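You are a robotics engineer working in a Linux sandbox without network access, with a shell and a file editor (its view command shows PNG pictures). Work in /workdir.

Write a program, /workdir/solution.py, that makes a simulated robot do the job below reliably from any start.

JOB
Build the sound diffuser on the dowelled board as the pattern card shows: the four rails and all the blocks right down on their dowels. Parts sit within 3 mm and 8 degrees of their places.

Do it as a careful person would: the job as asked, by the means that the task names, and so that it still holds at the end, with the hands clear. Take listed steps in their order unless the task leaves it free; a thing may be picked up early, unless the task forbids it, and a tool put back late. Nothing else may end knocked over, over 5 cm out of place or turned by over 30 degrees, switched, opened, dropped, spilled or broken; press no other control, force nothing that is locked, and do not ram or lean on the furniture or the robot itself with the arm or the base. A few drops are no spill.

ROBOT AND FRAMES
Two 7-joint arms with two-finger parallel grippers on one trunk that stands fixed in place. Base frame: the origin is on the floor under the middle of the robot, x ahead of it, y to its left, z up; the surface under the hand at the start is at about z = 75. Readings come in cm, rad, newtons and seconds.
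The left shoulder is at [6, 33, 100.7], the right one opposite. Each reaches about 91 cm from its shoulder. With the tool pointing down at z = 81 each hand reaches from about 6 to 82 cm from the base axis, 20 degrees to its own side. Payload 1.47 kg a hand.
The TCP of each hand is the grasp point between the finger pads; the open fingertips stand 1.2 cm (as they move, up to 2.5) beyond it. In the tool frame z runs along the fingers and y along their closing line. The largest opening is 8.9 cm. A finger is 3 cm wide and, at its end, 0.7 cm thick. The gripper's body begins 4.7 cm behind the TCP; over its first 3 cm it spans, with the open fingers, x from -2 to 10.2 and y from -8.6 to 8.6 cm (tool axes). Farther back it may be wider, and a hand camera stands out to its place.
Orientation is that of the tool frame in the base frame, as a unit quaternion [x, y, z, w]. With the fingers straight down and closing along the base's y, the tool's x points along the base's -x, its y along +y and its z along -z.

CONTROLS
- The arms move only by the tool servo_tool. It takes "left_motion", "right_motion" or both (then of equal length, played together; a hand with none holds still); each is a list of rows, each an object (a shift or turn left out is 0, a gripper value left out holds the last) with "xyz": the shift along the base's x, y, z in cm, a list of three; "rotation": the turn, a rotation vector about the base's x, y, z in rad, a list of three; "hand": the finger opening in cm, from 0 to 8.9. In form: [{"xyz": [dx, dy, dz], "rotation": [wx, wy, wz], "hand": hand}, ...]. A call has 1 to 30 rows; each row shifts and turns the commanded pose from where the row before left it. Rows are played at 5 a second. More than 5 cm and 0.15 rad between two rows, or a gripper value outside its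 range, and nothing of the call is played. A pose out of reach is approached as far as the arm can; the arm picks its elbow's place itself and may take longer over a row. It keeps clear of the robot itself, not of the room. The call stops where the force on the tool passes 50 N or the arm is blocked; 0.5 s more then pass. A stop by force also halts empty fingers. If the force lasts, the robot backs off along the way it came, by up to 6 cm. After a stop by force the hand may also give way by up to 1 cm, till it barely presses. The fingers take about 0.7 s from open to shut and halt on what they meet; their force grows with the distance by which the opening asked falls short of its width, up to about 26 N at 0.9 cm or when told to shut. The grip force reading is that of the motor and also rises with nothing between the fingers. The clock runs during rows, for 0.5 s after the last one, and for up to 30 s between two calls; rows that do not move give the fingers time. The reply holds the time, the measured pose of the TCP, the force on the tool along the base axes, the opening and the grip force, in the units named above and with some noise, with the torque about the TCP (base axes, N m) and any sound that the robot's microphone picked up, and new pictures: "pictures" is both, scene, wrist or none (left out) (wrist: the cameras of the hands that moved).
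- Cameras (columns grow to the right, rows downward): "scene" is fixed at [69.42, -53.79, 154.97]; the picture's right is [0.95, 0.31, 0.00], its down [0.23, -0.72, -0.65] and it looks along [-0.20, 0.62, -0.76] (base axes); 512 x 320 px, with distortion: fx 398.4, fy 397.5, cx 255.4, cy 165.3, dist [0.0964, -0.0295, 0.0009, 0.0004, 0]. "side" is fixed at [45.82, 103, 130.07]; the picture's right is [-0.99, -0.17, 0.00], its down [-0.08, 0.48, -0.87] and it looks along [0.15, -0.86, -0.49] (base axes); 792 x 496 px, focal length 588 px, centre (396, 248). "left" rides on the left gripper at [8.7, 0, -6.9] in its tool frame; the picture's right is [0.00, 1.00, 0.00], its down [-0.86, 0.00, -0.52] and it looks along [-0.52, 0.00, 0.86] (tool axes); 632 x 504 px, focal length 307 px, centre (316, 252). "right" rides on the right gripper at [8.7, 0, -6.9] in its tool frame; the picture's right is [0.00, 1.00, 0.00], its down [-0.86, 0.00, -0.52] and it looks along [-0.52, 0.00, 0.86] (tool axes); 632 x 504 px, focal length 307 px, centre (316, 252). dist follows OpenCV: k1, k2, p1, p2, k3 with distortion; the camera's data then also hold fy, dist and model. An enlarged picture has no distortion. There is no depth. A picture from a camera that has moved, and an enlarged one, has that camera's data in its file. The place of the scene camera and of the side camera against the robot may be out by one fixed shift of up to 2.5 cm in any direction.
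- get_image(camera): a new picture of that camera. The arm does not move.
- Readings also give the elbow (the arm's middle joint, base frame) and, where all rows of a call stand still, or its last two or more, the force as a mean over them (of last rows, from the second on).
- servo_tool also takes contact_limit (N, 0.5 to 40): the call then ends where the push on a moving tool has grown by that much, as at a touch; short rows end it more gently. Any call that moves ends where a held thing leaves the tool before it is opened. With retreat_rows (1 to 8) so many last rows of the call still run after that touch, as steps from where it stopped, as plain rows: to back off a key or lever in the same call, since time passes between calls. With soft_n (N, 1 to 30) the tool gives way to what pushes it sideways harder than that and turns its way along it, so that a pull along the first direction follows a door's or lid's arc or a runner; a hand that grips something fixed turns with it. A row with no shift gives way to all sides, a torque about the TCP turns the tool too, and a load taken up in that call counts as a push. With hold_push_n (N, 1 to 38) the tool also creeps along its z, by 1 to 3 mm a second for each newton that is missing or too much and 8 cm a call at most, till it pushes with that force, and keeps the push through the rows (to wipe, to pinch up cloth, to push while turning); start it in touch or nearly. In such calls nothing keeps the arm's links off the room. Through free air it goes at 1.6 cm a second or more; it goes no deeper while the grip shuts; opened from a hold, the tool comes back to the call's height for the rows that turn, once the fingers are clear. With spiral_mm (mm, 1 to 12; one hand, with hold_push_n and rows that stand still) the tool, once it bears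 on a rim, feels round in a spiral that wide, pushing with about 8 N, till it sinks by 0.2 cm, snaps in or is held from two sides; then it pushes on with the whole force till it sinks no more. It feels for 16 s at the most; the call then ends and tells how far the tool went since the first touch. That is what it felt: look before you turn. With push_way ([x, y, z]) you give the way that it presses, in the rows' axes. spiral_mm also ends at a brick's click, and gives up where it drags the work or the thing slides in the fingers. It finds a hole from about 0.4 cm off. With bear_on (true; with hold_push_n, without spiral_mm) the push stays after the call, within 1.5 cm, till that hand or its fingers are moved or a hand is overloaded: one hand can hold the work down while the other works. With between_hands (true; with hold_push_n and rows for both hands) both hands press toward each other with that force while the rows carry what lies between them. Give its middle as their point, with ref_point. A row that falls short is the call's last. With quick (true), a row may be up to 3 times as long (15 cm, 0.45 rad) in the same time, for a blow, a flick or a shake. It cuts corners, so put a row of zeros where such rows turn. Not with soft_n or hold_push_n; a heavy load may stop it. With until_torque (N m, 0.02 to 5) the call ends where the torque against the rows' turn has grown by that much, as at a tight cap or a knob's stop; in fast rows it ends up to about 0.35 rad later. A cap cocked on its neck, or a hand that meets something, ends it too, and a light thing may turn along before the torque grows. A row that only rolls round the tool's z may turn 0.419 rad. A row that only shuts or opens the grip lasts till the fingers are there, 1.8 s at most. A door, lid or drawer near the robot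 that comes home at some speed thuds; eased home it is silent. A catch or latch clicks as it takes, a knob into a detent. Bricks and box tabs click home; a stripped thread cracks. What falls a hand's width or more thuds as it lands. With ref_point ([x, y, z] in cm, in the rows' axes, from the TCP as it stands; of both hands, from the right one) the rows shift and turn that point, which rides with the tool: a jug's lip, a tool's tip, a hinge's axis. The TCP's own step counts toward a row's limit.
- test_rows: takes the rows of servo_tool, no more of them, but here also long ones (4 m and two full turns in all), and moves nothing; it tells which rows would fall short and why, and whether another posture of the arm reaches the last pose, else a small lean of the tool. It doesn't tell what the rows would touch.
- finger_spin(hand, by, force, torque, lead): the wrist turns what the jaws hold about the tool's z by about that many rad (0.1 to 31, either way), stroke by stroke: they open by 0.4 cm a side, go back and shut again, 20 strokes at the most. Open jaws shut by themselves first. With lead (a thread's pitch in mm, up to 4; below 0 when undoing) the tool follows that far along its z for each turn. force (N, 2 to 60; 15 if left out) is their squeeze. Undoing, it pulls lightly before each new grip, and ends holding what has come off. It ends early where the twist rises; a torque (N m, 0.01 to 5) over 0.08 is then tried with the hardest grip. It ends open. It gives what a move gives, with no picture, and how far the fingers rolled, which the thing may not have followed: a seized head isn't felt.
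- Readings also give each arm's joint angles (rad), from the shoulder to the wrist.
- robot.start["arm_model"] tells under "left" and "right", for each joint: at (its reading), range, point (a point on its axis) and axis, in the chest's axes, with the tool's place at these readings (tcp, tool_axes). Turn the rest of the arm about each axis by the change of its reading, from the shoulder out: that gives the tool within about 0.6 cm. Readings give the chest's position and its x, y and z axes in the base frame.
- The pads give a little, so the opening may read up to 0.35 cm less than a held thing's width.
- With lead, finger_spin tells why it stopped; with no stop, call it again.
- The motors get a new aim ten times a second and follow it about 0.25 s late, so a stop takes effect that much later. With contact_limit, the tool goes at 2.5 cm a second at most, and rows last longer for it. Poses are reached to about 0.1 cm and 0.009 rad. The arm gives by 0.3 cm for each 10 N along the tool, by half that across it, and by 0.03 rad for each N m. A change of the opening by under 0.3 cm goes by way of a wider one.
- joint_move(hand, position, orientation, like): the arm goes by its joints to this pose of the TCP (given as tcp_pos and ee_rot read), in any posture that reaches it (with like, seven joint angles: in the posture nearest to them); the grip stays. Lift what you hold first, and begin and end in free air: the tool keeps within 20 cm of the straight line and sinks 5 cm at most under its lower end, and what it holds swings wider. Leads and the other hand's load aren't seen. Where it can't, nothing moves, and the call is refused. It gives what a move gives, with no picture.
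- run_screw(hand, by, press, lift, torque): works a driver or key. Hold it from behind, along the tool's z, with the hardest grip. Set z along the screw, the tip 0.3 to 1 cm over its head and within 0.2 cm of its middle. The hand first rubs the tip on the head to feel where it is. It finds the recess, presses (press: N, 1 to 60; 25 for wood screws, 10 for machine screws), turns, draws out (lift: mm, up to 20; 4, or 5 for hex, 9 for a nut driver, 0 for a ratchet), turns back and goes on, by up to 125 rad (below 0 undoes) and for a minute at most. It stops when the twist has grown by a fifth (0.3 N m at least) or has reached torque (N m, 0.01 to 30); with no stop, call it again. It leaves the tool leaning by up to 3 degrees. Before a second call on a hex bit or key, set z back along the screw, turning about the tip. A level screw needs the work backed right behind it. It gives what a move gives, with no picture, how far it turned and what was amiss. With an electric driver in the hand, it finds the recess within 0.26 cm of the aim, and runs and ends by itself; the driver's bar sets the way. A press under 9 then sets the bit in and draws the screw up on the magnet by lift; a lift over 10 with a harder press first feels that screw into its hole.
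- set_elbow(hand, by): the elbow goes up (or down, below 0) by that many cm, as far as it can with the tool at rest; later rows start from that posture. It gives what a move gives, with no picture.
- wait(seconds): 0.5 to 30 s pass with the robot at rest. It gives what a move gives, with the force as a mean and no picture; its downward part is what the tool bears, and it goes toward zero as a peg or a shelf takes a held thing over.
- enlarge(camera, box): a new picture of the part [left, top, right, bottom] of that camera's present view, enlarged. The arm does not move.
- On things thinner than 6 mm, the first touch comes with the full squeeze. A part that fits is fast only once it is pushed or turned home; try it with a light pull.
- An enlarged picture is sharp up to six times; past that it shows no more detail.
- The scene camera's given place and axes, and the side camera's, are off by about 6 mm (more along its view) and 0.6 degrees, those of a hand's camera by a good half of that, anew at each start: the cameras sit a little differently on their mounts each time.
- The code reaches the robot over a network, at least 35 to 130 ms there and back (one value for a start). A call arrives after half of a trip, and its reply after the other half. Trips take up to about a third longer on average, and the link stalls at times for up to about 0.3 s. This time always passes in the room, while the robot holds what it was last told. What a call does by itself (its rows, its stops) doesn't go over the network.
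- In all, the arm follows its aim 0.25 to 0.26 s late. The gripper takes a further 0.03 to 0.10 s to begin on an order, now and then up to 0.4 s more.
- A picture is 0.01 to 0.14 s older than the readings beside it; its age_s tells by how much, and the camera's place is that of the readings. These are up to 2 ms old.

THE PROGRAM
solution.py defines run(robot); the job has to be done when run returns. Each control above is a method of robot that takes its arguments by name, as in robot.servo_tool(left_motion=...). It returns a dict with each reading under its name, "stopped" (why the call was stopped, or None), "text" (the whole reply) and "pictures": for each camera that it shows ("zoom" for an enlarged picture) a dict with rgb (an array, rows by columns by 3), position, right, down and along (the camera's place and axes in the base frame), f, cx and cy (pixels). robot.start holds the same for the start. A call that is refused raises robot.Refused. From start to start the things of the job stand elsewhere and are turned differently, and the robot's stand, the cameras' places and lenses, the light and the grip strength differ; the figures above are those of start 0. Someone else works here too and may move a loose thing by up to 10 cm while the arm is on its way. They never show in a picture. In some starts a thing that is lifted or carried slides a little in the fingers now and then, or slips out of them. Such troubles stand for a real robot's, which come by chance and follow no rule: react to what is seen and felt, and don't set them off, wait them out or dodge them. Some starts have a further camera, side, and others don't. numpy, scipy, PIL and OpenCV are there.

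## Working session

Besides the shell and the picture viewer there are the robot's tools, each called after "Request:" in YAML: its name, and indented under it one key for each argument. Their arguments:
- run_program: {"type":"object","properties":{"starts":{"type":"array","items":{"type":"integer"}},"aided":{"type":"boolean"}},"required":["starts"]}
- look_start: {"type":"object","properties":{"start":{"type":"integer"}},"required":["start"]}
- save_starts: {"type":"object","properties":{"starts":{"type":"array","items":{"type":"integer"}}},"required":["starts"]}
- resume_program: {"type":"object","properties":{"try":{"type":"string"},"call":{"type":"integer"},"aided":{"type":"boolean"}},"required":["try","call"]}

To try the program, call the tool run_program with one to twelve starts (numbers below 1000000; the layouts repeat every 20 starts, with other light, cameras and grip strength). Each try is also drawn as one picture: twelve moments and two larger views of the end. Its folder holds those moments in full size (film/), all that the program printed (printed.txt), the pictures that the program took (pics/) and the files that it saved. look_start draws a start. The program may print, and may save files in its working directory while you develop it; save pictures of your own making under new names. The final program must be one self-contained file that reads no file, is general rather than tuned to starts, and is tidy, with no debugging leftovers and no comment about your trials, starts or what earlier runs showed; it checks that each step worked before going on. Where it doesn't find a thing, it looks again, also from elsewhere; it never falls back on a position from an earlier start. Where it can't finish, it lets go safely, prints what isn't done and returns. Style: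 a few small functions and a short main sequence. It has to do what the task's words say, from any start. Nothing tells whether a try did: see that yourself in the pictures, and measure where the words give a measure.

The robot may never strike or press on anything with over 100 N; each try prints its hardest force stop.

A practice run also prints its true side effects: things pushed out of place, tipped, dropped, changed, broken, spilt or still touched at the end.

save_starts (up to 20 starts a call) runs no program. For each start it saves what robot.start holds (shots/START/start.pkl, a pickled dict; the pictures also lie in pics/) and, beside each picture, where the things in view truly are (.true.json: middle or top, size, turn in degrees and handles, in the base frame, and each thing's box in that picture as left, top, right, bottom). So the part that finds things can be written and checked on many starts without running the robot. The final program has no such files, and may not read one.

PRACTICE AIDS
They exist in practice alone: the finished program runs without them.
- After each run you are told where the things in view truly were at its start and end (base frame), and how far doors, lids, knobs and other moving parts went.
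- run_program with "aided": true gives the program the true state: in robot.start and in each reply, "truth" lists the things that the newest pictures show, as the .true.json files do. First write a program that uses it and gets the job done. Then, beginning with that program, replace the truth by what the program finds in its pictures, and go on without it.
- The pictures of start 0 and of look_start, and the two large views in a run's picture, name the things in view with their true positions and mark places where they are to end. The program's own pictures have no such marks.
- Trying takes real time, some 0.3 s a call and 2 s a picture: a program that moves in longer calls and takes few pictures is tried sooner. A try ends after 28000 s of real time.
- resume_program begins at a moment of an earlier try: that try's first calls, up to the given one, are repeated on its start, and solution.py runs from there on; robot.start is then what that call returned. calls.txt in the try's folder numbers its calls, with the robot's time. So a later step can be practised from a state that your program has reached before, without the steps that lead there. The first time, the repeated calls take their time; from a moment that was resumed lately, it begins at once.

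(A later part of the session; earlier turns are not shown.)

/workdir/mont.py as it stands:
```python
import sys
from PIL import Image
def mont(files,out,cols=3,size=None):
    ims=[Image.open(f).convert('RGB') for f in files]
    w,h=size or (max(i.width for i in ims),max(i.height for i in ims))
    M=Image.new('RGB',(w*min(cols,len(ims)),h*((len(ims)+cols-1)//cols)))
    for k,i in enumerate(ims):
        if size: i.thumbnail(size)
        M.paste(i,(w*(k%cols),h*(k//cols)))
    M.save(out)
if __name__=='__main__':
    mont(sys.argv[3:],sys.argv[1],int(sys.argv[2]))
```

View /workdir/pics/a.png

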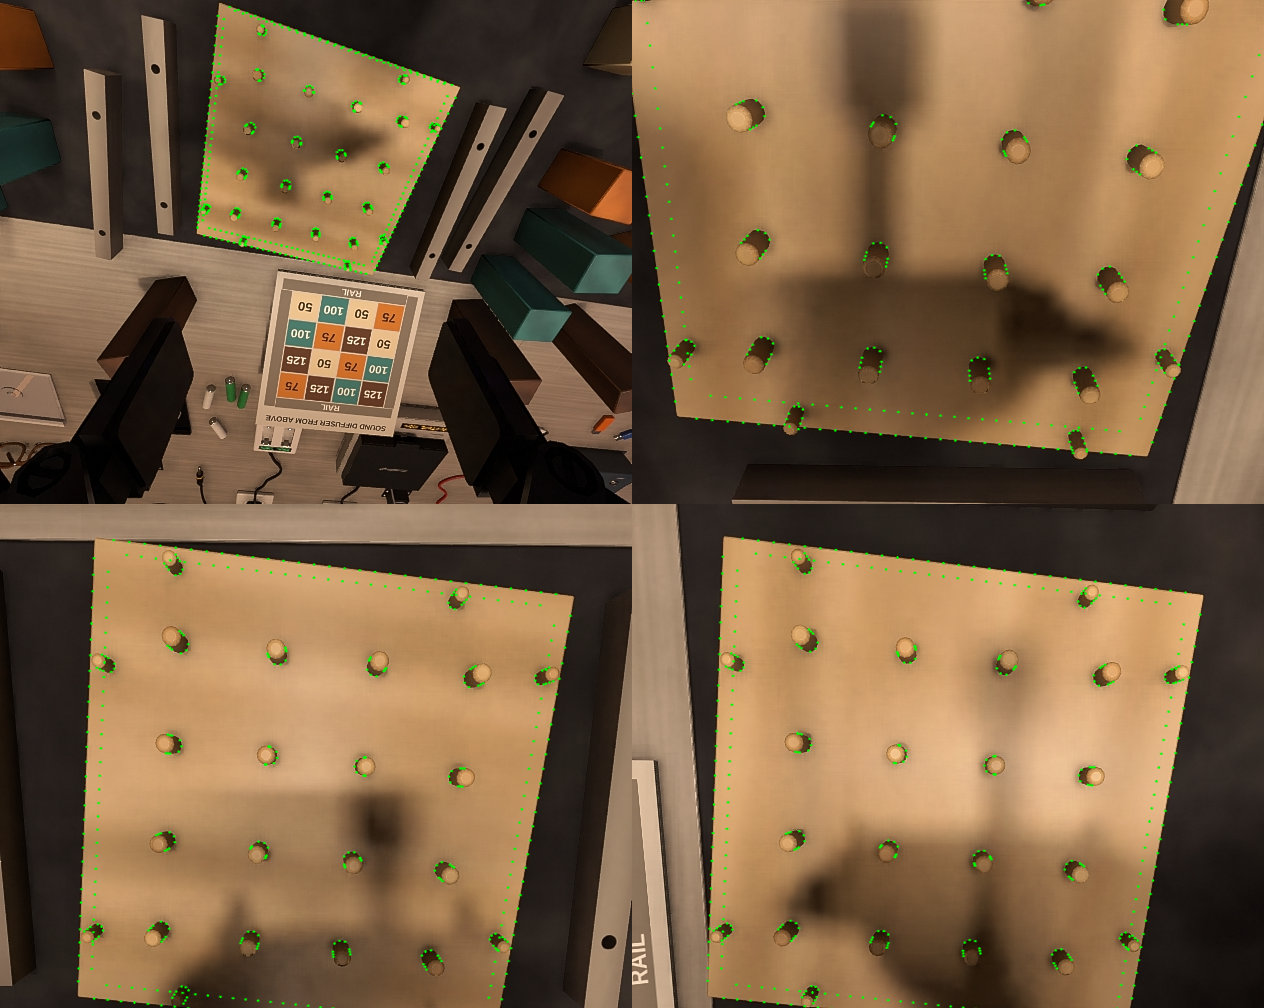

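```bash
cd /workdir; cat > solution.py <<'E'
import numpy as np, pickle
from scipy.spatial.transform import Rotation as Rot
DOWN=Rot.from_quat([0,1,0,0])
def pose(yaw,tilt=0): return Rot.from_euler('z',yaw,degrees=True)*Rot.from_euler('y',tilt,degrees=True)*DOWN
class R:
    def __init__(s,robot):
        s.r=robot; s.last=robot.start; s.yaw=0; s.p=np.array(robot.start['left_tcp_pos'])
    def show(s,tag=''):
        L=s.last;h='left'
        print(tag,'cmd',np.round(s.p,2),s.yaw,'err',np.round(L[h+'_tcp_pos']-s.p,2),np.round((Rot.from_quat(L[h+'_ee_rot'])*pose(s.yaw).inv()).as_rotvec(),4),L['stopped'],'F',L.get('left_mean force',L['left_force']),L['left_wrist_torque'],L['left_opening'],L['time'],[k for k in L if k not in s.r.start and 'mean' not in k and 'allow' not in k])
    def move(s,p,yaw=None,hand=None,step=4.0,still=2,tag='',**kw):
        p=np.array(p,float); yaw=s.yaw if yaw is None else yaw
        n=int(max(1,np.ceil(np.linalg.norm(p-s.p)/step),np.ceil(abs(yaw-s.yaw)/8)))
        rows=[{'xyz':list((p-s.p)/n),'rotation':[0,0,np.radians(yaw-s.yaw)/n]} for i in range(n)]+[{'xyz':[0,0,0]} for i in range(still)]
        if hand is not None: rows[0]['hand']=hand
        while rows:
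            s.last=s.r.servo_tool(left_motion=rows[:30],**kw); rows=rows[30:]
        s.yaw=yaw; s.p=p; s.show(tag)
        if s.last['stopped']: print(s.last['text'][:600]); s.p=np.array(s.last['left_tcp_pos'])
    def wait(s,t):
        s.last=s.r.wait(seconds=t); s.show('wait')
def run(robot):
    b=R(robot)
    a=np.radians(-6.025); Q=np.array([[np.cos(a),-np.sin(a)],[np.sin(a),np.cos(a)]]); B=np.array([55.755,18.018])
    b.move([55.7,4.0,90],-1,hand=3.2); b.wait(1); b.wait(2)
    b.move([55.7,4.0,78.0],tag='down')
    b.move(b.p,hand=0,still=5,tag='grip'); robot.get_image(camera='left')
    b.move([55.7,4.0,88]); 
    t=B+Q@[0.8,-9.52]
    b.move([*t,88],-6.025); robot.get_image(camera='left')
    b.move([*t,81.8]); b.wait(1); robot.get_image(camera='left')
    for z in (81.5,81.3,81.1,80.8,80.4,80.0,79.8,79.6,79.4): b.move([*t,z],still=3,tag='ins')
    b.move(b.p,hand=2.6,still=4,tag='open'); robot.get_image(camera='left')
    b.move([*t,92]); robot.get_image(camera='left')
    b.move([40.3,-0.3,90],-22,hand=6)
    b.move([40.3,-0.3,80.2]); b.move(b.p,hand=0,still=5,tag='grip')
    b.move([40.3,-0.3,90])
    t=B+Q@[-2.16,2.16]
    for off in ([0,0],[0,.1],[0,.2],[0,.3],[.15,0],[.3,0]):
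        u=t+Q@off
        print('offset',off)
        b.move([*u,86],-6.025); b.move([*u,83.9]); robot.get_image(camera='left')
        for z in (83.6,83.4,83.2,82.8,82.2,81.9): 
            b.move([*u,z],still=3,tag='ins')
            if abs(b.last['left_force'][2])>12: break
        b.move([*u,86],tag='up')
    b.move([*t,83.9]); b.move([*t,81.0],contact_limit=12,step=.5,still=0,tag='cl')
    b.move(b.p,still=3);b.move(b.p,hand=5,still=4,tag='open'); b.move([*t,95]); robot.get_image(camera='left')
E
```

```text
(no output)
```

Request:
run_program:
  starts: [0]

```text
start 0: the program ran to its end; ended at 123 s after 95 calls; force stops 0; side effects: none; picture: runs/004_start0/film.png
truly, at the start (base frame, cm): dowelled board middle [55.8, 18.0, 76.7], turned -96.0 degrees; edge rail middle [55.0, 36.6, 76.3], turned -3.0 degrees; edge rail middle [56.8, 32.8, 76.3], turned 0.0 degrees; edge rail middle [55.7, 4.0, 76.3], turned -1.0 degrees; edge rail middle [60.1, -2.0, 76.3], turned -7.0 degrees; short diffuser block middle [50.7, 56.8, 77.5], turned -81.0 degrees; short diffuser block middle [41.0, 41.9, 77.5], turned -90.0 degrees; short diffuser block middle [40.3, -0.3, 77.5], turned -112.0 degrees; short diffuser block middle [45.9, -17.2, 77.5], turned -83.0 degrees; middle diffuser block middle [58.9, 56.3, 78.8], turned -64.0 degrees; middle diffuser block middle [52.0, 44.2, 78.8], turned -93.0 degrees; middle diffuser block middle [49.8, -8.0, 78.8], turned -81.0 degrees; middle diffuser block middle [53.7, -19.8, 78.8], turned -124.0 degrees; long diffuser block middle [64.7, 42.2, 80.0], turned -85.0 degrees; long diffuser block middle [58.1, 44.5, 80.0], turned -81.0 degrees; long diffuser block middle [57.9, -9.1, 80.0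], turned -89.0 degrees
truly, at the end (base frame, cm): dowelled board middle [54.7, 18.4, 76.7], turned -94.0 degrees; edge rail middle [55.0, 36.6, 76.3], turned -3.0 degrees; edge rail middle [56.8, 32.8, 76.3], turned 0.0 degrees; edge rail middle [54.9, 8.9, 78.1], turned -4.0 degrees; edge rail middle [60.1, -2.0, 76.3], turned -7.0 degrees; short diffuser block middle [50.7, 56.8, 77.5], turned -81.0 degrees; short diffuser block middle [41.0, 41.9, 77.5], turned -90.0 degrees; short diffuser block middle [53.5, 20.5, 80.4], turned -97.0 degrees; short diffuser block middle [45.9, -17.2, 77.5], turned -83.0 degrees; middle diffuser block middle [58.9, 56.3, 78.8], turned -64.0 degrees; middle diffuser block middle [52.0, 44.2, 78.8], turned -93.0 degrees; middle diffuser block middle [49.8, -8.0, 78.8], turned -81.0 degrees; middle diffuser block middle [53.7, -19.8, 78.8], turned -124.0 degrees; long diffuser block middle [64.7, 42.2, 80.0], turned -85.0 degrees; long diffuser block middle [58.1, 44.5, 80.0], turned -81.0 degrees; long diffuser block middle [57.9, -9.1, 80.0], turned -89.0 degrees
5 []
ins cmd [54.13 20.36 83.6 ] -6.025 err [-0.04  0.08 -0.03] [0.     0.     0.0011] None F [-0.05, 0.36, -0.49] [0.01, 0.0, 0.03] 4.11 106.0 []
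ins cmd [54.13 20.36 83.4 ] -6.025 err [-0.01  0.09  0.  ] [0.     0.     0.0011] None F [0.05, 0.09, -0.03] [-0.03, 0.04, 0.02] 4.11 107.4 []
ins cmd [54.13 20.36 83.2 ] -6.025 err [-0.09  0.05 -0.03] [0.     0.     0.0011] None F [0.18, 0.15, -0.42] [-0.02, -0.01, -0.04] 4.11 108.8 []
ins cmd [54.13 20.36 82.8 ] -6.025 err [-0.03  0.08  0.01] [0.     0.     0.0011] None F [0.16, -0.05, -0.49] [0.01, 0.02, -0.03] 4.11 110.2 []
ins cmd [54.13 20.36 82.2 ] -6.025 err [0.1  0.06 0.54] [0.0001 0.002  0.0011] None F [-2.99, 0.84, 8.52] [0.07, 0.23, 0.01] 4.11 111.7 []
ins cmd [54.13 20.36 81.9 ] -6.025 err [0.2  0.02 0.83] [0.     0.     0.0011] None F [-2.58, 0.73, 12.99] [0.05, 0.31, 0.03] 4.11 113.1 []
up cmd [54.13 20.36 86.  ] -6.025 err [-0.02  0.04  0.01] [0.     0.     0.0011] None F [-0.21, -0.18, -0.41] [-0.03, 0.01, 0.01] 4.11 114.5 []
 cmd [53.83 20.39 83.9 ] -6.025 err [-0.08  0.01  0.06] [0.     0.     0.0011] None F [0.12, -0.29, -0.41] [0.02, 0.01, 0.01] 4.11 115.8 []
cl cmd [53.83 20.39 81.  ] -6.025 err [-0.01  0.22  1.57] [ 0.002  -0.0001  0.0011] stopped in row 5 (left hand): the force on the tool changed by as much as was asked; the commanded pose now lies on the row's line, as far along as the tool got F [0.4, 0.6, -0.9] [0.07, -0.02, 0.02] 4.11 117.5 ['stopped in row 5 (left hand)']
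time: 117.5
left_tcp_pos: [53.82, 20.61, 82.57]
left_ee_rot: [0.052, 0.999, 0.001, 0.0]
left_force: [0.4, 0.6, -0.9]
left_wrist_torque: [0.07, -0.02, 0.02]
left_opening: 4.11
left_grip_force: 26.0
left_joint angles: [0.436, 0.283, -0.187, 2.129, 0.073, 0.738, -3.046]
left_elbow: [18.29, 28.47, 127.53]
right_tcp_pos: [41.89, -19.71, 107.16]
right_ee_rot: [0.0, 1.0, 0.0, 0.0]
right_force: [0.1, -0.2, 0.1]
right_wrist_torque: [0.02, -0.01, 0.0]
right_opening: 8.9
right_grip_force: 0.0
right_joint angles: [1.412, -0.532, -0.812, 2.054, -0.379, 1.478, -2.429]
right_elbow: [7.81, -44.97, 127.73]
lef
 cmd [53.82 20.61 82.57] -6.025 err [ 0.01 -0.07  0.15] [ 0.004  -0.0002  0.0011] None F [-0.01, 1.97, -0.73] [0.14, 0.05, -0.04] 4.11 118.8 []
open cmd [53.82 20.61 82.57] -6.025 err [-0.06 -0.16  0.09] [ 0.0039 -0.0022  0.0011] None F [0.18, 0.75, 0.39] [0.0, -0.02, 0.0] 5.05 121.0 []
 cmd [53.83 20.39 95.  ] -6.025 err [-0.09 -0.14  0.17] [-0.002   0.0001  0.0011] None F [-0.31, -0.12, 0.59] [0.0, 0.0, 0.01] 5.05 122.8 []
```

```bash
cd /workdir; grep -E 'cmd|offset' runs/004_start0/printed.txt | cut -c1-170 | sed 's/-6.025//; s/None//; s/\[\]//'; ls runs/004_start0/pics/*left.png; python3 mont.py pics/a.png 3 $(ls runs/004_start0/pics/*left.png | sed -n '2,7p')
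```

```text
 cmd [55.7  4.  90. ] -1 err [ 0.03 -0.01 -0.09] [ 0.      0.002  -0.0005]  F [0.29, -0.53, -0.27] [-0.01, -0.02, 0.03] 3.17 2.2 
wait cmd [55.7  4.  90. ] -1 err [ 0.02  0.01 -0.07] [ 0.      0.002  -0.0005]  F [-0.12, 0.06, 0.14] [0.01, 0.01, 0.02] 3.17 3.8 
wait cmd [55.7  4.  90. ] -1 err [ 0.02  0.01 -0.07] [ 0.      0.002  -0.0005]  F [0.02, -0.14, 0.01] [0.0, -0.03, -0.02] 3.17 6.4 
down cmd [55.7  4.  78. ] -1 err [-0.01  0.02  0.02] [ 0.      0.002  -0.0005]  F [0.26, -0.17, -0.45] [-0.02, 0.03, 0.01] 3.17 8.0 
grip cmd [55.7  4.  78. ] -1 err [0.   0.02 0.03] [ 0.      0.002  -0.0005]  F [0.11, -0.07, -0.13] [0.0, 0.01, -0.01] 1.58 10.0 
 cmd [55.7  4.  88. ] -1 err [-0.04  0.03  0.1 ] [ 0.      0.002  -0.0005]  F [-0.28, 0.06, 0.15] [0.03, 0.02, 0.02] 1.58 11.7 
 cmd [55.55  8.47 88.  ]  err [-0.14 -0.09  0.01] [ 0.      0.     -0.0009]  F [-0.06, 0.37, -0.15] [-0.02, 0.02, 0.0] 1.58 13.1 
 cmd [55.55  8.47 81.8 ]  err [-0.01 -0.05 -0.1 ] [ 0.      0.     -0.0009]  F [0.51, -0.33, -0.65] [-0.02, -0.02, -0.03] 1.58 14.5 
wait cmd [55.55  8.47 81.8 ]  err [-0.   -0.05 -0.08] [ 0.      0.     -0.0009]  F [0.06, 0.0, -0.17] [-0.02, 0.0, 0.01] 1.58 16.1 
ins cmd [55.55  8.47 81.5 ]  err [-0.02 -0.07 -0.09] [ 0.      0.     -0.0009]  F [-0.01, 0.12, -0.42] [0.03, 0.0, 0.03] 1.58 17.6 
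ins cmd [55.55  8.47 81.3 ]  err [-0.03 -0.05 -0.1 ] [ 0.      0.     -0.0009]  F [0.3, 0.11, -0.42] [-0.03, 0.02, 0.03] 1.58 19.0 
ins cmd [55.55  8.47 81.1 ]  err [-0.01 -0.04  0.07] [0.     0.     0.0011]  F [0.45, 0.5, 0.7] [0.03, -0.01, 0.0] 1.58 20.4 
ins cmd [55.55  8.47 80.8 ]  err [-0.04 -0.01 -0.03] [0.     0.     0.0011]  F [0.79, 0.55, -0.13] [-0.01, -0.03, 0.01] 1.58 21.8 
ins cmd [55.55  8.47 80.4 ]  err [-0.03  0.05 -0.07] [0.     0.     0.0011]  F [0.2, -0.08, -0.67] [-0.02, -0.03, 0.01] 1.58 23.1 
ins cmd [55.55  8.47 80.  ]  err [-0.04  0.04  0.  ] [ 0.      0.     -0.0009]  F [0.01, -0.11, -0.42] [0.01, 0.0, -0.01] 1.58 24.5 
ins cmd [55.55  8.47 79.8 ]  err [-0.04  0.03  0.05] [ 0.      0.     -0.0009]  F [-0.25, -0.1, 0.81] [0.05, 0.06, 0.0] 1.58 25.9 
ins cmd [55.55  8.47 79.6 ]  err [-0.01  0.02  0.24] [0.     0.     0.0011]  F [-0.86, 0.55, 3.6] [0.04, -0.14, 0.02] 1.58 27.3 
ins cmd [55.55  8.47 79.4 ]  err [0.04 0.01 0.42] [0.     0.     0.0011]  F [-3.02, 1.21, 7.7] [0.02, -0.17, 0.09] 1.58 28.7 
open cmd [55.55  8.47 79.4 ]  err [0.03 0.03 0.42] [0.     0.     0.0011]  F [0.01, 0.01, 0.2] [0.0, 0.01, -0.01] 2.59 30.9 
 cmd [55.55  8.47 92.  ]  err [-0.04  0.07 -0.02] [0.     0.     0.0011]  F [-0.18, 0.54, 0.53] [-0.04, 0.03, 0.02] 2.59 32.8 
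 cmd [40.3 -0.3 90. ] -22 err [-0.06  0.09  0.02] [-0.0004 -0.002  -0.0002]  F [-0.5, -0.1, -0.21] [0.03, -0.01, 0.01] 6.01 34.9 
 cmd [40.3 -0.3 80.2] -22 err [ 0.03  0.06 -0.03] [-0.0004 -0.002  -0.0002]  F [0.29, -0.12, -0.05] [0.0, -0.02, -0.02] 6.01 36.5 
grip cmd [40.3 -0.3 80.2] -22 err [ 0.03  0.06 -0.01] [-0.0004 -0.002  -0.0002]  F [0.21, 0.29, 0.06] [-0.01, -0.02, 0.02] 4.16 38.5 
 cmd [40.3 -0.3 90. ] -22 err [-0.01  0.06  0.03] [-0.0004 -0.002  -0.0002]  F [-0.01, 0.39, 0.08] [0.02, 0.0, -0.01] 4.16 40.1 
offset [0, 0]
 cmd [53.83 20.39 86.  ]  err [-0.1  -0.02  0.03] [ 0.002  -0.0001  0.0011]  F [0.61, 0.17, -0.52] [-0.01, -0.02, 0.02] 4.16 42.5 
 cmd [53.83 20.39 83.9 ]  err [-0.06  0.03 -0.03] [0.     0.     0.0011]  F [0.24, -0.13, -0.7] [-0.03, 0.0, -0.02] 4.16 43.6 
ins cmd [53.83 20.39 83.6 ]  err [-0.05  0.04 -0.03] [0.     0.     0.0011]  F [0.03, -0.01, -0.35] [0.01, 0.01, -0.02] 4.16 45.1 
ins cmd [53.83 20.39 83.4 ]  err [0.02 0.02 0.05] [-0.0002 -0.004   0.0011]  F [1.09, -0.42, 1.16] [-0.01, -0.1, 0.0] 4.16 46.5 
ins cmd [53.83 20.39 83.2 ]  err [ 0.02 -0.    0.23] [ 0.0017 -0.0061  0.0011]  F [1.43, 0.23, 3.34] [0.0, -0.08, -0.01] 4.16 47.9 
ins cmd [53.83 20.39 82.8 ]  err [-0.    0.01  0.1 ] [-0.0004 -0.008   0.0011]  F [3.62, -0.98, 0.84] [-0.04, -0.19, 0.01] 4.16 49.3 
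ins cmd [53.83 20.39 82.2 ]  err [-0.    0.01  0.09] [-0.0004 -0.008  -0.0009]  F [3.56, -1.21, 0.84] [-0.07, -0.13, 0.03] 4.16 50.7 
ins cmd [53.83 20.39 81.9 ]  err [0.01 0.01 0.07] [0.     0.     0.0011]  F [1.46, -0.08, 2.56] [-0.08, 0.02, -0.01] 4.16 52.0 
up cmd [53.83 20.39 86.  ]  err [-0.07  0.12 -0.07] [ 0.002  -0.0001  0.0011]  F [-0.43, 0.08, -0.18] [0.01, 0.0, -0.02] 4.16 53.4 
offset [0, 0.1]
 cmd [53.84 20.49 86.  ]  err [-0.01  0.15  0.03] [0.     0.     0.0011]  F [-0.51, 0.19, -0.44] [0.01, -0.03, -0.02] 4.16 54.6 
 cmd [53.84 20.49 83.9 ]  err [-0.11  0.1   0.05] [0.     0.     0.0011]  F [0.15, 0.02, -0.24] [-0.02, -0.01, 0.01] 4.16 55.8 
ins cmd [53.84 20.49 83.6 ]  err [-0.12  0.08  0.06] [0.     0.     0.0011]  F [0.07, -0.02, -0.14] [0.0, 0.0, 0.03] 4.16 57.3 
ins cmd [53.84 20.49 83.4 ]  err [-0.08  0.04  0.1 ] [0.     0.     0.0011]  F [-0.33, -0.38, 1.85] [-0.01, 0.08, 0.02] 4.16 58.7 
ins cmd [53.84 20.49 83.2 ]  err [-0.05  0.03  0.29] [-0.0017  0.0061  0.0011]  F [-3.24, 0.07, 6.6] [-0.01, 0.24, -0.01] 4.16 60.1 
ins cmd [53.84 20.49 82.8 ]  err [-0.    0.03  0.61] [-0.0019  0.0021 -0.0009]  F [-4.05, 0.05, 10.78] [0.0, 0.26, 0.0] 4.11 61.4 
ins cmd [53.84 20.49 82.2 ]  err [-0.    0.03  0.04] [-0.0023 -0.0059  0.0011]  F [1.7, -1.6, 1.04] [-0.09, -0.19, 0.01] 4.11 62.8 
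ins cmd [53.84 20.49 81.9 ]  err [0.01 0.03 0.3 ] [-0.0023 -0.0059  0.0011]  F [-0.59, -1.39, 5.1] [-0.09, -0.06, -0.01] 4.11 64.2 
up cmd [53.84 20.49 86.  ]  err [-0.1   0.13 -0.01] [ 0.002  -0.0001  0.0011]  F [-0.15, 0.16, -0.27] [-0.04, -0.02, -0.01] 4.11 65.6 
offset [0, 0.2]
 cmd [53.85 20.59 86.  ]  err [-0.11  0.02 -0.01] [0.     0.     0.0011]  F [0.01, 0.22, -0.57] [-0.03, 0.0, 0.01] 4.11 66.8 
 cmd [53.85 20.59 83.9 ]  err [-0.1   0.08 -0.01] [ 0.002  -0.0001  0.0011]  F [0.21, 0.01, -0.69] [0.0, 0.01, -0.02] 4.11 68.0 
ins cmd [53.85 20.59 83.6 ]  err [-0.07  0.09 -0.03] [0.     0.     0.0011]  F [0.02, 0.1, -0.26] [0.0, -0.02, 0.0] 4.11 69.5 
ins cmd [53.85 20.59 83.4 ]  err [-0.08  0.09 -0.01] [0.     0.     0.0011]  F [-0.25, 0.13, 1.15] [-0.06, 0.05, 0.01] 4.11 70.9 
ins cmd [53.85 20.59 83.2 ]  err [-0.1   0.09  0.16] [0.0001 0.002  0.0011]  F [-1.56, -0.05, 3.84] [0.01, 0.12, 0.01] 4.11 72.3 
ins cmd [53.85 20.59 82.8 ]  err [-0.13  0.07  0.49] [0.0003 0.006  0.0011]  F [-4.01, 1.2, 9.18] [0.04, 0.29, 0.0] 4.11 73.7 
ins cmd [53.85 20.59 82.2 ]  err [-0.01  0.09  0.23] [-0.0001 -0.002   0.0011]  F [-1.29, 0.23, 5.33] [-0.04, -0.03, 0.01] 4.11 75.1 
ins cmd [53.85 20.59 81.9 ]  err [-0.02  0.08  0.44] [0.     0.     0.0011]  F [-3.6, 0.94, 8.51] [0.04, 0.03, 0.01] 4.11 76.4 
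up cmd [53.85 20.59 86.  ]  err [0.01 0.1  0.05] [ 0.002  -0.0001  0.0011]  F [-0.21, 0.23, -0.41] [0.01, -0.03, 0.02] 4.11 77.8 
offset [0, 0.3]
 cmd [53.87 20.69 86.  ]  err [-0.06  0.1   0.03] [0.     0.     0.0011]  F [0.24, 0.24, -0.64] [0.02, 0.01, -0.03] 4.11 79.0 
 cmd [53.87 20.69 83.9 ]  err [-0.04  0.1  -0.01] [ 0.002  -0.0001  0.0011]  F [0.29, -0.51, -0.41] [0.01, 0.05, -0.02] 4.11 80.2 
ins cmd [53.87 20.69 83.6 ]  err [-0.02  0.1   0.02] [0.     0.     0.0011]  F [-0.15, 0.06, -0.6] [-0.02, -0.01, 0.01] 4.11 81.7 
ins cmd [53.87 20.69 83.4 ]  err [-0.01  0.11  0.06] [0.     0.     0.0011]  F [-0.11, -0.24, -0.66] [0.05, 0.01, -0.01] 4.11 83.1 
ins cmd [53.87 20.69 83.2 ]  err [0.   0.08 0.05] [0.     0.     0.0011]  F [0.19, 0.33, -0.46] [0.03, 0.02, 0.02] 4.11 84.5 
ins cmd [53.87 20.69 82.8 ]  err [0.05 0.04 0.35] [-0.0001 -0.002   0.0011]  F [-0.51, 0.83, 4.86] [-0.01, 0.09, 0.03] 4.11 85.9 
ins cmd [53.87 20.69 82.2 ]  err [0.26 0.04 0.76] [-0.0004 -0.008   0.0011]  F [-0.33, 0.51, 11.54] [0.04, 0.15, -0.01] 4.11 87.3 
ins cmd [53.87 20.69 81.9 ]  err [0.33 0.01 0.92] [-0.0024 -0.0079  0.0011]  F [1.06, -0.1, 12.62] [-0.01, 0.14, 0.0] 4.11 88.7 
up cmd [53.87 20.69 86.  ]  err [-0.09  0.03  0.02] [0.     0.     0.0011]  F [-0.25, 0.11, -0.26] [-0.01, -0.01, -0.01] 4.11 90.0 
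offset [0.15, 0]
 cmd [53.98 20.38 86.  ]  err [-0.02  0.09 -0.01] [0.     0.     0.0011]  F [-0.06, 0.32, -0.46] [-0.02, -0.01, 0.01] 4.11 91.2 
 cmd [53.98 20.38 83.9 ]  err [-0.02  0.03  0.04] [0.     0.     0.0011]  F [0.4, -0.02, -0.67] [0.03, 0.0, -0.01] 4.11 92.4 
ins cmd [53.98 20.38 83.6 ]  err [-0.01  0.04  0.01] [0.     0.     0.0011]  F [-0.16, 0.02, -0.31] [0.0, 0.02, 0.01] 4.11 93.9 
ins cmd [53.98 20.38 83.4 ]  err [-0.04  0.05  0.  ] [0.     0.     0.0011]  F [0.22, -0.22, 0.15] [-0.01, 0.0, 0.01] 4.11 95.3 
ins cmd [53.98 20.38 83.2 ]  err [-0.03  0.04 -0.01] [0.     0.     0.0011]  F [0.15, 0.04, -0.4] [-0.01, -0.01, -0.01] 4.11 96.6 
ins cmd [53.98 20.38 82.8 ]  err [-0.01  0.05  0.03] [ 0.0019 -0.0021  0.0011]  F [0.32, 0.36, 0.42] [0.04, -0.01, 0.0] 4.11 98.0 
ins cmd [53.98 20.38 82.2 ]  err [0.1  0.07 0.6 ] [ 0.002  -0.0001  0.0011]  F [-1.68, 1.94, 10.39] [0.08, 0.22, -0.02] 4.11 99.4 
ins cmd [53.98 20.38 81.9 ]  err [0.18 0.07 0.85] [-0.0001 -0.002   0.0011]  F [-1.97, 1.51, 13.16] [0.08, 0.25, -0.01] 4.11 100.8 
up cmd [53.98 20.38 86.  ]  err [-0.04  0.09  0.  ] [0.     0.     0.0011]  F [-0.2, 0.29, -0.08] [-0.01, -0.02, 0.01] 4.11 102.2 
offset [0.3, 0]
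 cmd [54.13 20.36 86.  ]  err [-0.06  0.15 -0.01] [0.     0.     0.0011]  F [-0.32, 0.26, 0.18] [0.0, 0.03, 0.03] 4.11 103.4 
 cmd [54.13 20.36 83.9 ]  err [-0.05  0.09 -0.01] [0.     0.     0.0011]  F [0.56, -0.04, -0.53] [0.02, -0.02, 0.02] 4.11 104.5 
ins cmd [54.13 20.36 83.6 ]  err [-0.04  0.08 -0.03] [0.     0.     0.0011]  F [-0.05, 0.36, -0.49] [0.01, 0.0, 0.03] 4.11 106.0 
ins cmd [54.13 20.36 83.4 ]  err [-0.01  0.09  0.  ] [0.     0.     0.0011]  F [0.05, 0.09, -0.03] [-0.03, 0.04, 0.02] 4.11 107.4 
ins cmd [54.13 20.36 83.2 ]  err [-0.09  0.05 -0.03] [0.     0.     0.0011]  F [0.18, 0.15, -0.42] [-0.02, -0.01, -0.04] 4.11 108.8 
ins cmd [54.13 20.36 82.8 ]  err [-0.03  0.08  0.01] [0.     0.     0.0011]  F [0.16, -0.05, -0.49] [0.01, 0.02, -0.03] 4.11 110.2 
ins cmd [54.13 20.36 82.2 ]  err [0.1  0.06 0.54] [0.0001 0.002  0.0011]  F [-2.99, 0.84, 8.52] [0.07, 0.23, 0.01] 4.11 111.7 
ins cmd [54.13 20.36 81.9 ]  err [0.2  0.02 0.83] [0.     0.     0.0011]  F [-2.58, 0.73, 12.99] [0.05, 0.31, 0.03] 4.11 113.1 
up cmd [54.13 20.36 86.  ]  err [-0.02  0.04  0.01] [0.     0.     0.0011]  F [-0.21, -0.18, -0.41] [-0.03, 0.01, 0.01] 4.11 114.5 
 cmd [53.83 20.39 83.9 ]  err [-0.08  0.01  0.06] [0.     0.     0.0011]  F [0.12, -0.29, -0.41] [0.02, 0.01, 0.01] 4.11 115.8 
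cl cmd [53.83 20.39 81.  ]  err [-0.01  0.22  1.57] [ 0.002  -0.0001  0.0011] stopped in row 5 (left hand): the force on the tool changed by as much as was asked; t
 cmd [53.82 20.61 82.57]  err [ 0.01 -0.07  0.15] [ 0.004  -0.0002  0.0011]  F [-0.01, 1.97, -0.73] [0.14, 0.05, -0.04] 4.11 118.8 
open cmd [53.82 20.61 82.57]  err [-0.06 -0.16  0.09] [ 0.0039 -0.0022  0.0011]  F [0.18, 0.75, 0.39] [0.0, -0.02, 0.0] 5.05 121.0 
 cmd [53.83 20.39 95.  ]  err [-0.09 -0.14  0.17] [-0.002   0.0001  0.0011]  F [-0.31, -0.12, 0.59] [0.0, 0.0, 0.01] 5.05 122.8 
runs/004_start0/pics/000_left.png
runs/004_start0/pics/007_left.png
runs/004_start0/pics/011_left.png
runs/004_start0/pics/014_left.png
runs/004_start0/pics/028_left.png
runs/004_start0/pics/030_left.png
runs/004_start0/pics/039_left.png
runs/004_start0/pics/051_left.png
runs/004_start0/pics/064_left.png
runs/004_start0/pics/076_left.png
runs/004_start0/pics/088_left.png
runs/004_start0/pics/100_left.png
runs/004_start0/pics/116_left.png
```

View /workdir/pics/a.png

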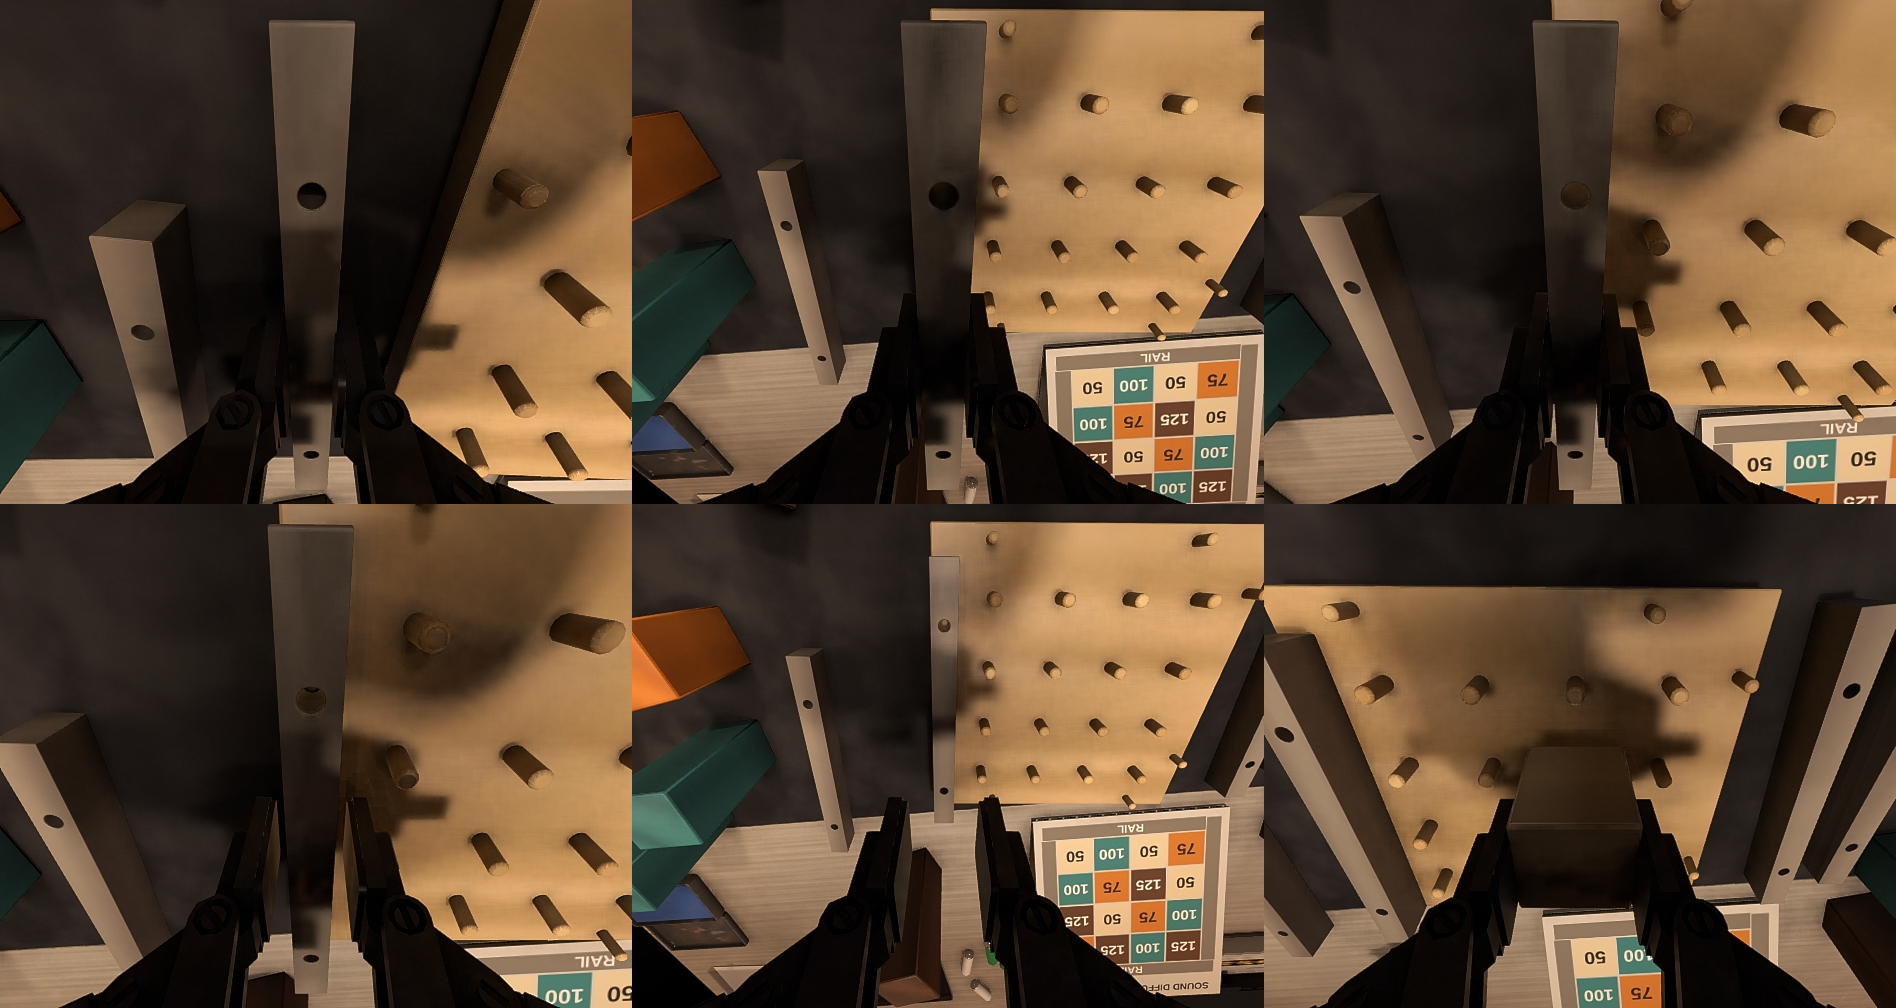

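```bash
cd /workdir; python3 - <<'E'
from PIL import Image
import glob
F=sorted(glob.glob('runs/004_start0/pics/*left.png'))[6:]
M=Image.new('RGB',(440*4,520*2))
for k,f in enumerate(F):
    i=Image.open(f).convert('RGB').point(lambda v:255*(v/255)**.6)
    i=i.crop((206,170,426,430)) if k<6 else i.crop((206,40,426,300))
    M.paste(i.resize((440,520),Image.BICUBIC),(440*(k%4),520*(k//4)))
M.save('pics/a.png')
E
```

```text
(no output)
```

View /workdir/pics/a.png

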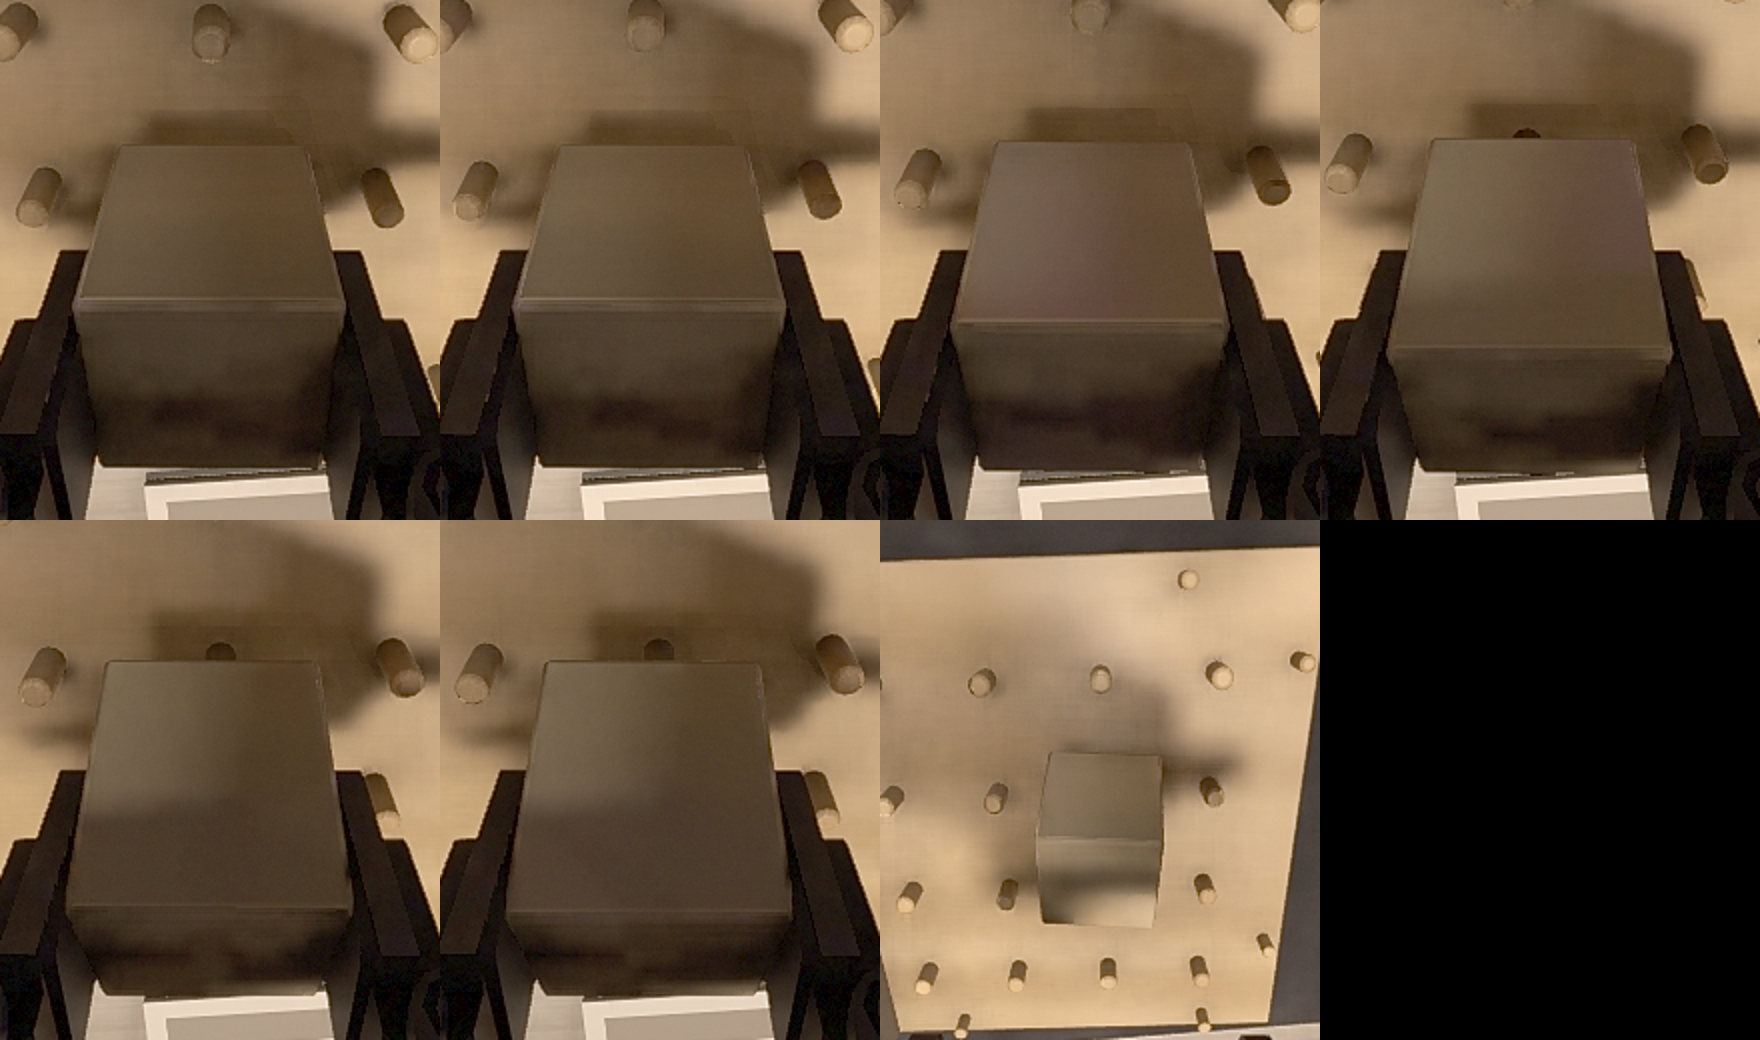

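```bash
cd /workdir; cat > solution.py <<'E'
import numpy as np, pickle
from scipy.spatial.transform import Rotation as Rot
DOWN=Rot.from_quat([0,1,0,0])
LOG=[]
def pose(yaw,tilt=0): return Rot.from_euler('z',yaw,degrees=True)*Rot.from_euler('y',tilt,degrees=True)*DOWN
class R:
    def __init__(s,robot):
        s.r=robot; s.last=robot.start; s.yaw={'left':0,'right':0}; s.tilt={'left':0,'right':0}; s.p={h:np.array(robot.start[h+'_tcp_pos']) for h in s.yaw}
    def move(s,h,p,yaw=None,tilt=0,hand=None,step=4.0,still=2,**kw):
        p0=s.p[h]; r0=pose(s.yaw[h],s.tilt[h]); p=np.array(p,float)
        sh=np.array([6,33 if h=='left' else -33]); d=p[:2]-sh; lim=np.sqrt(63**2-(p[2]-76)**2)+7.6-(8 if tilt else 0)
        p[:2]=sh+d*min(1,lim/np.linalg.norm(d))
        yaw=s.yaw[h] if yaw is None else yaw
        n=int(max(1,np.ceil(np.linalg.norm(p-p0)/step),np.ceil(np.hypot(yaw-s.yaw[h],tilt-s.tilt[h])/8)))
        rows=[]
        for i in range(1,n+1):
            r=pose(s.yaw[h]+(yaw-s.yaw[h])*i/n,s.tilt[h]+(tilt-s.tilt[h])*i/n)
            rows.append({'xyz':list((p-p0)/n),'rotation':list((r*r0.inv()).as_rotvec())}); r0=r
        rows+=[{'xyz':[0,0,0]} for i in range(still)]
        if hand is not None: rows[0]['hand']=hand
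        while rows:
            s.last=s.r.servo_tool(**{h+'_motion':rows[:30]},**kw); rows=rows[30:]
        s.yaw[h]=yaw; s.tilt[h]=tilt; s.p[h]=p
        L=s.last
        LINES.append(f"{h} {np.round(p,1)} {yaw} {tilt} err {np.round(L[h+'_tcp_pos']-p,2)} {np.round((Rot.from_quat(L[h+'_ee_rot'])*r.inv()).as_rotvec(),3)} {L['stopped']} {L[h+'_joint angles']}")
    def pic(s,cam,tag=''):
        r=s.r.get_image(camera=cam)
        p=list(r['pictures'].values())[0]
        LOG.append((tag,cam,None,p,{k:v for k,v in s.last.items() if k!='pictures'},r.get('truth')))
LINES=[]
def run(robot):
    b=R(robot)
    B=np.array([t for t in robot.start['truth'] if 'board' in t['name']][0]['centre'][:2])
    b.move('right',[28,-50,108],-90)
    b.move('left',[*b.p['left'][:2],106])
    b.move('left',[B[0]+1,B[1],106],10); b.pic('left','card')
    for yaw,tilt,z,off in [(90,0,102,0),(180,20,98,4),(270,0,102,0)]:
        u=np.array([np.cos(np.radians(yaw)),np.sin(np.radians(yaw))])
        b.move('left',[*(B+off*u),z],yaw,tilt); b.pic('left','cal')
    for h,sg in(('left',1),('right',-1)):
        for dx,dy,yaw in [(-6,42,270),(6,24,270),(6,32,90),(-6,18,90)]:
            b.move(h,[B[0]+dx,B[1]+sg*dy,108],sg*yaw); b.pic(h,'sur')
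        if sg>0: b.move(h,[28,50,108],90)
    open('lines.txt','w').write('\n'.join(LINES))
    pickle.dump(LOG,open('log.pkl','wb'))
E
```

```text
(no output)
```

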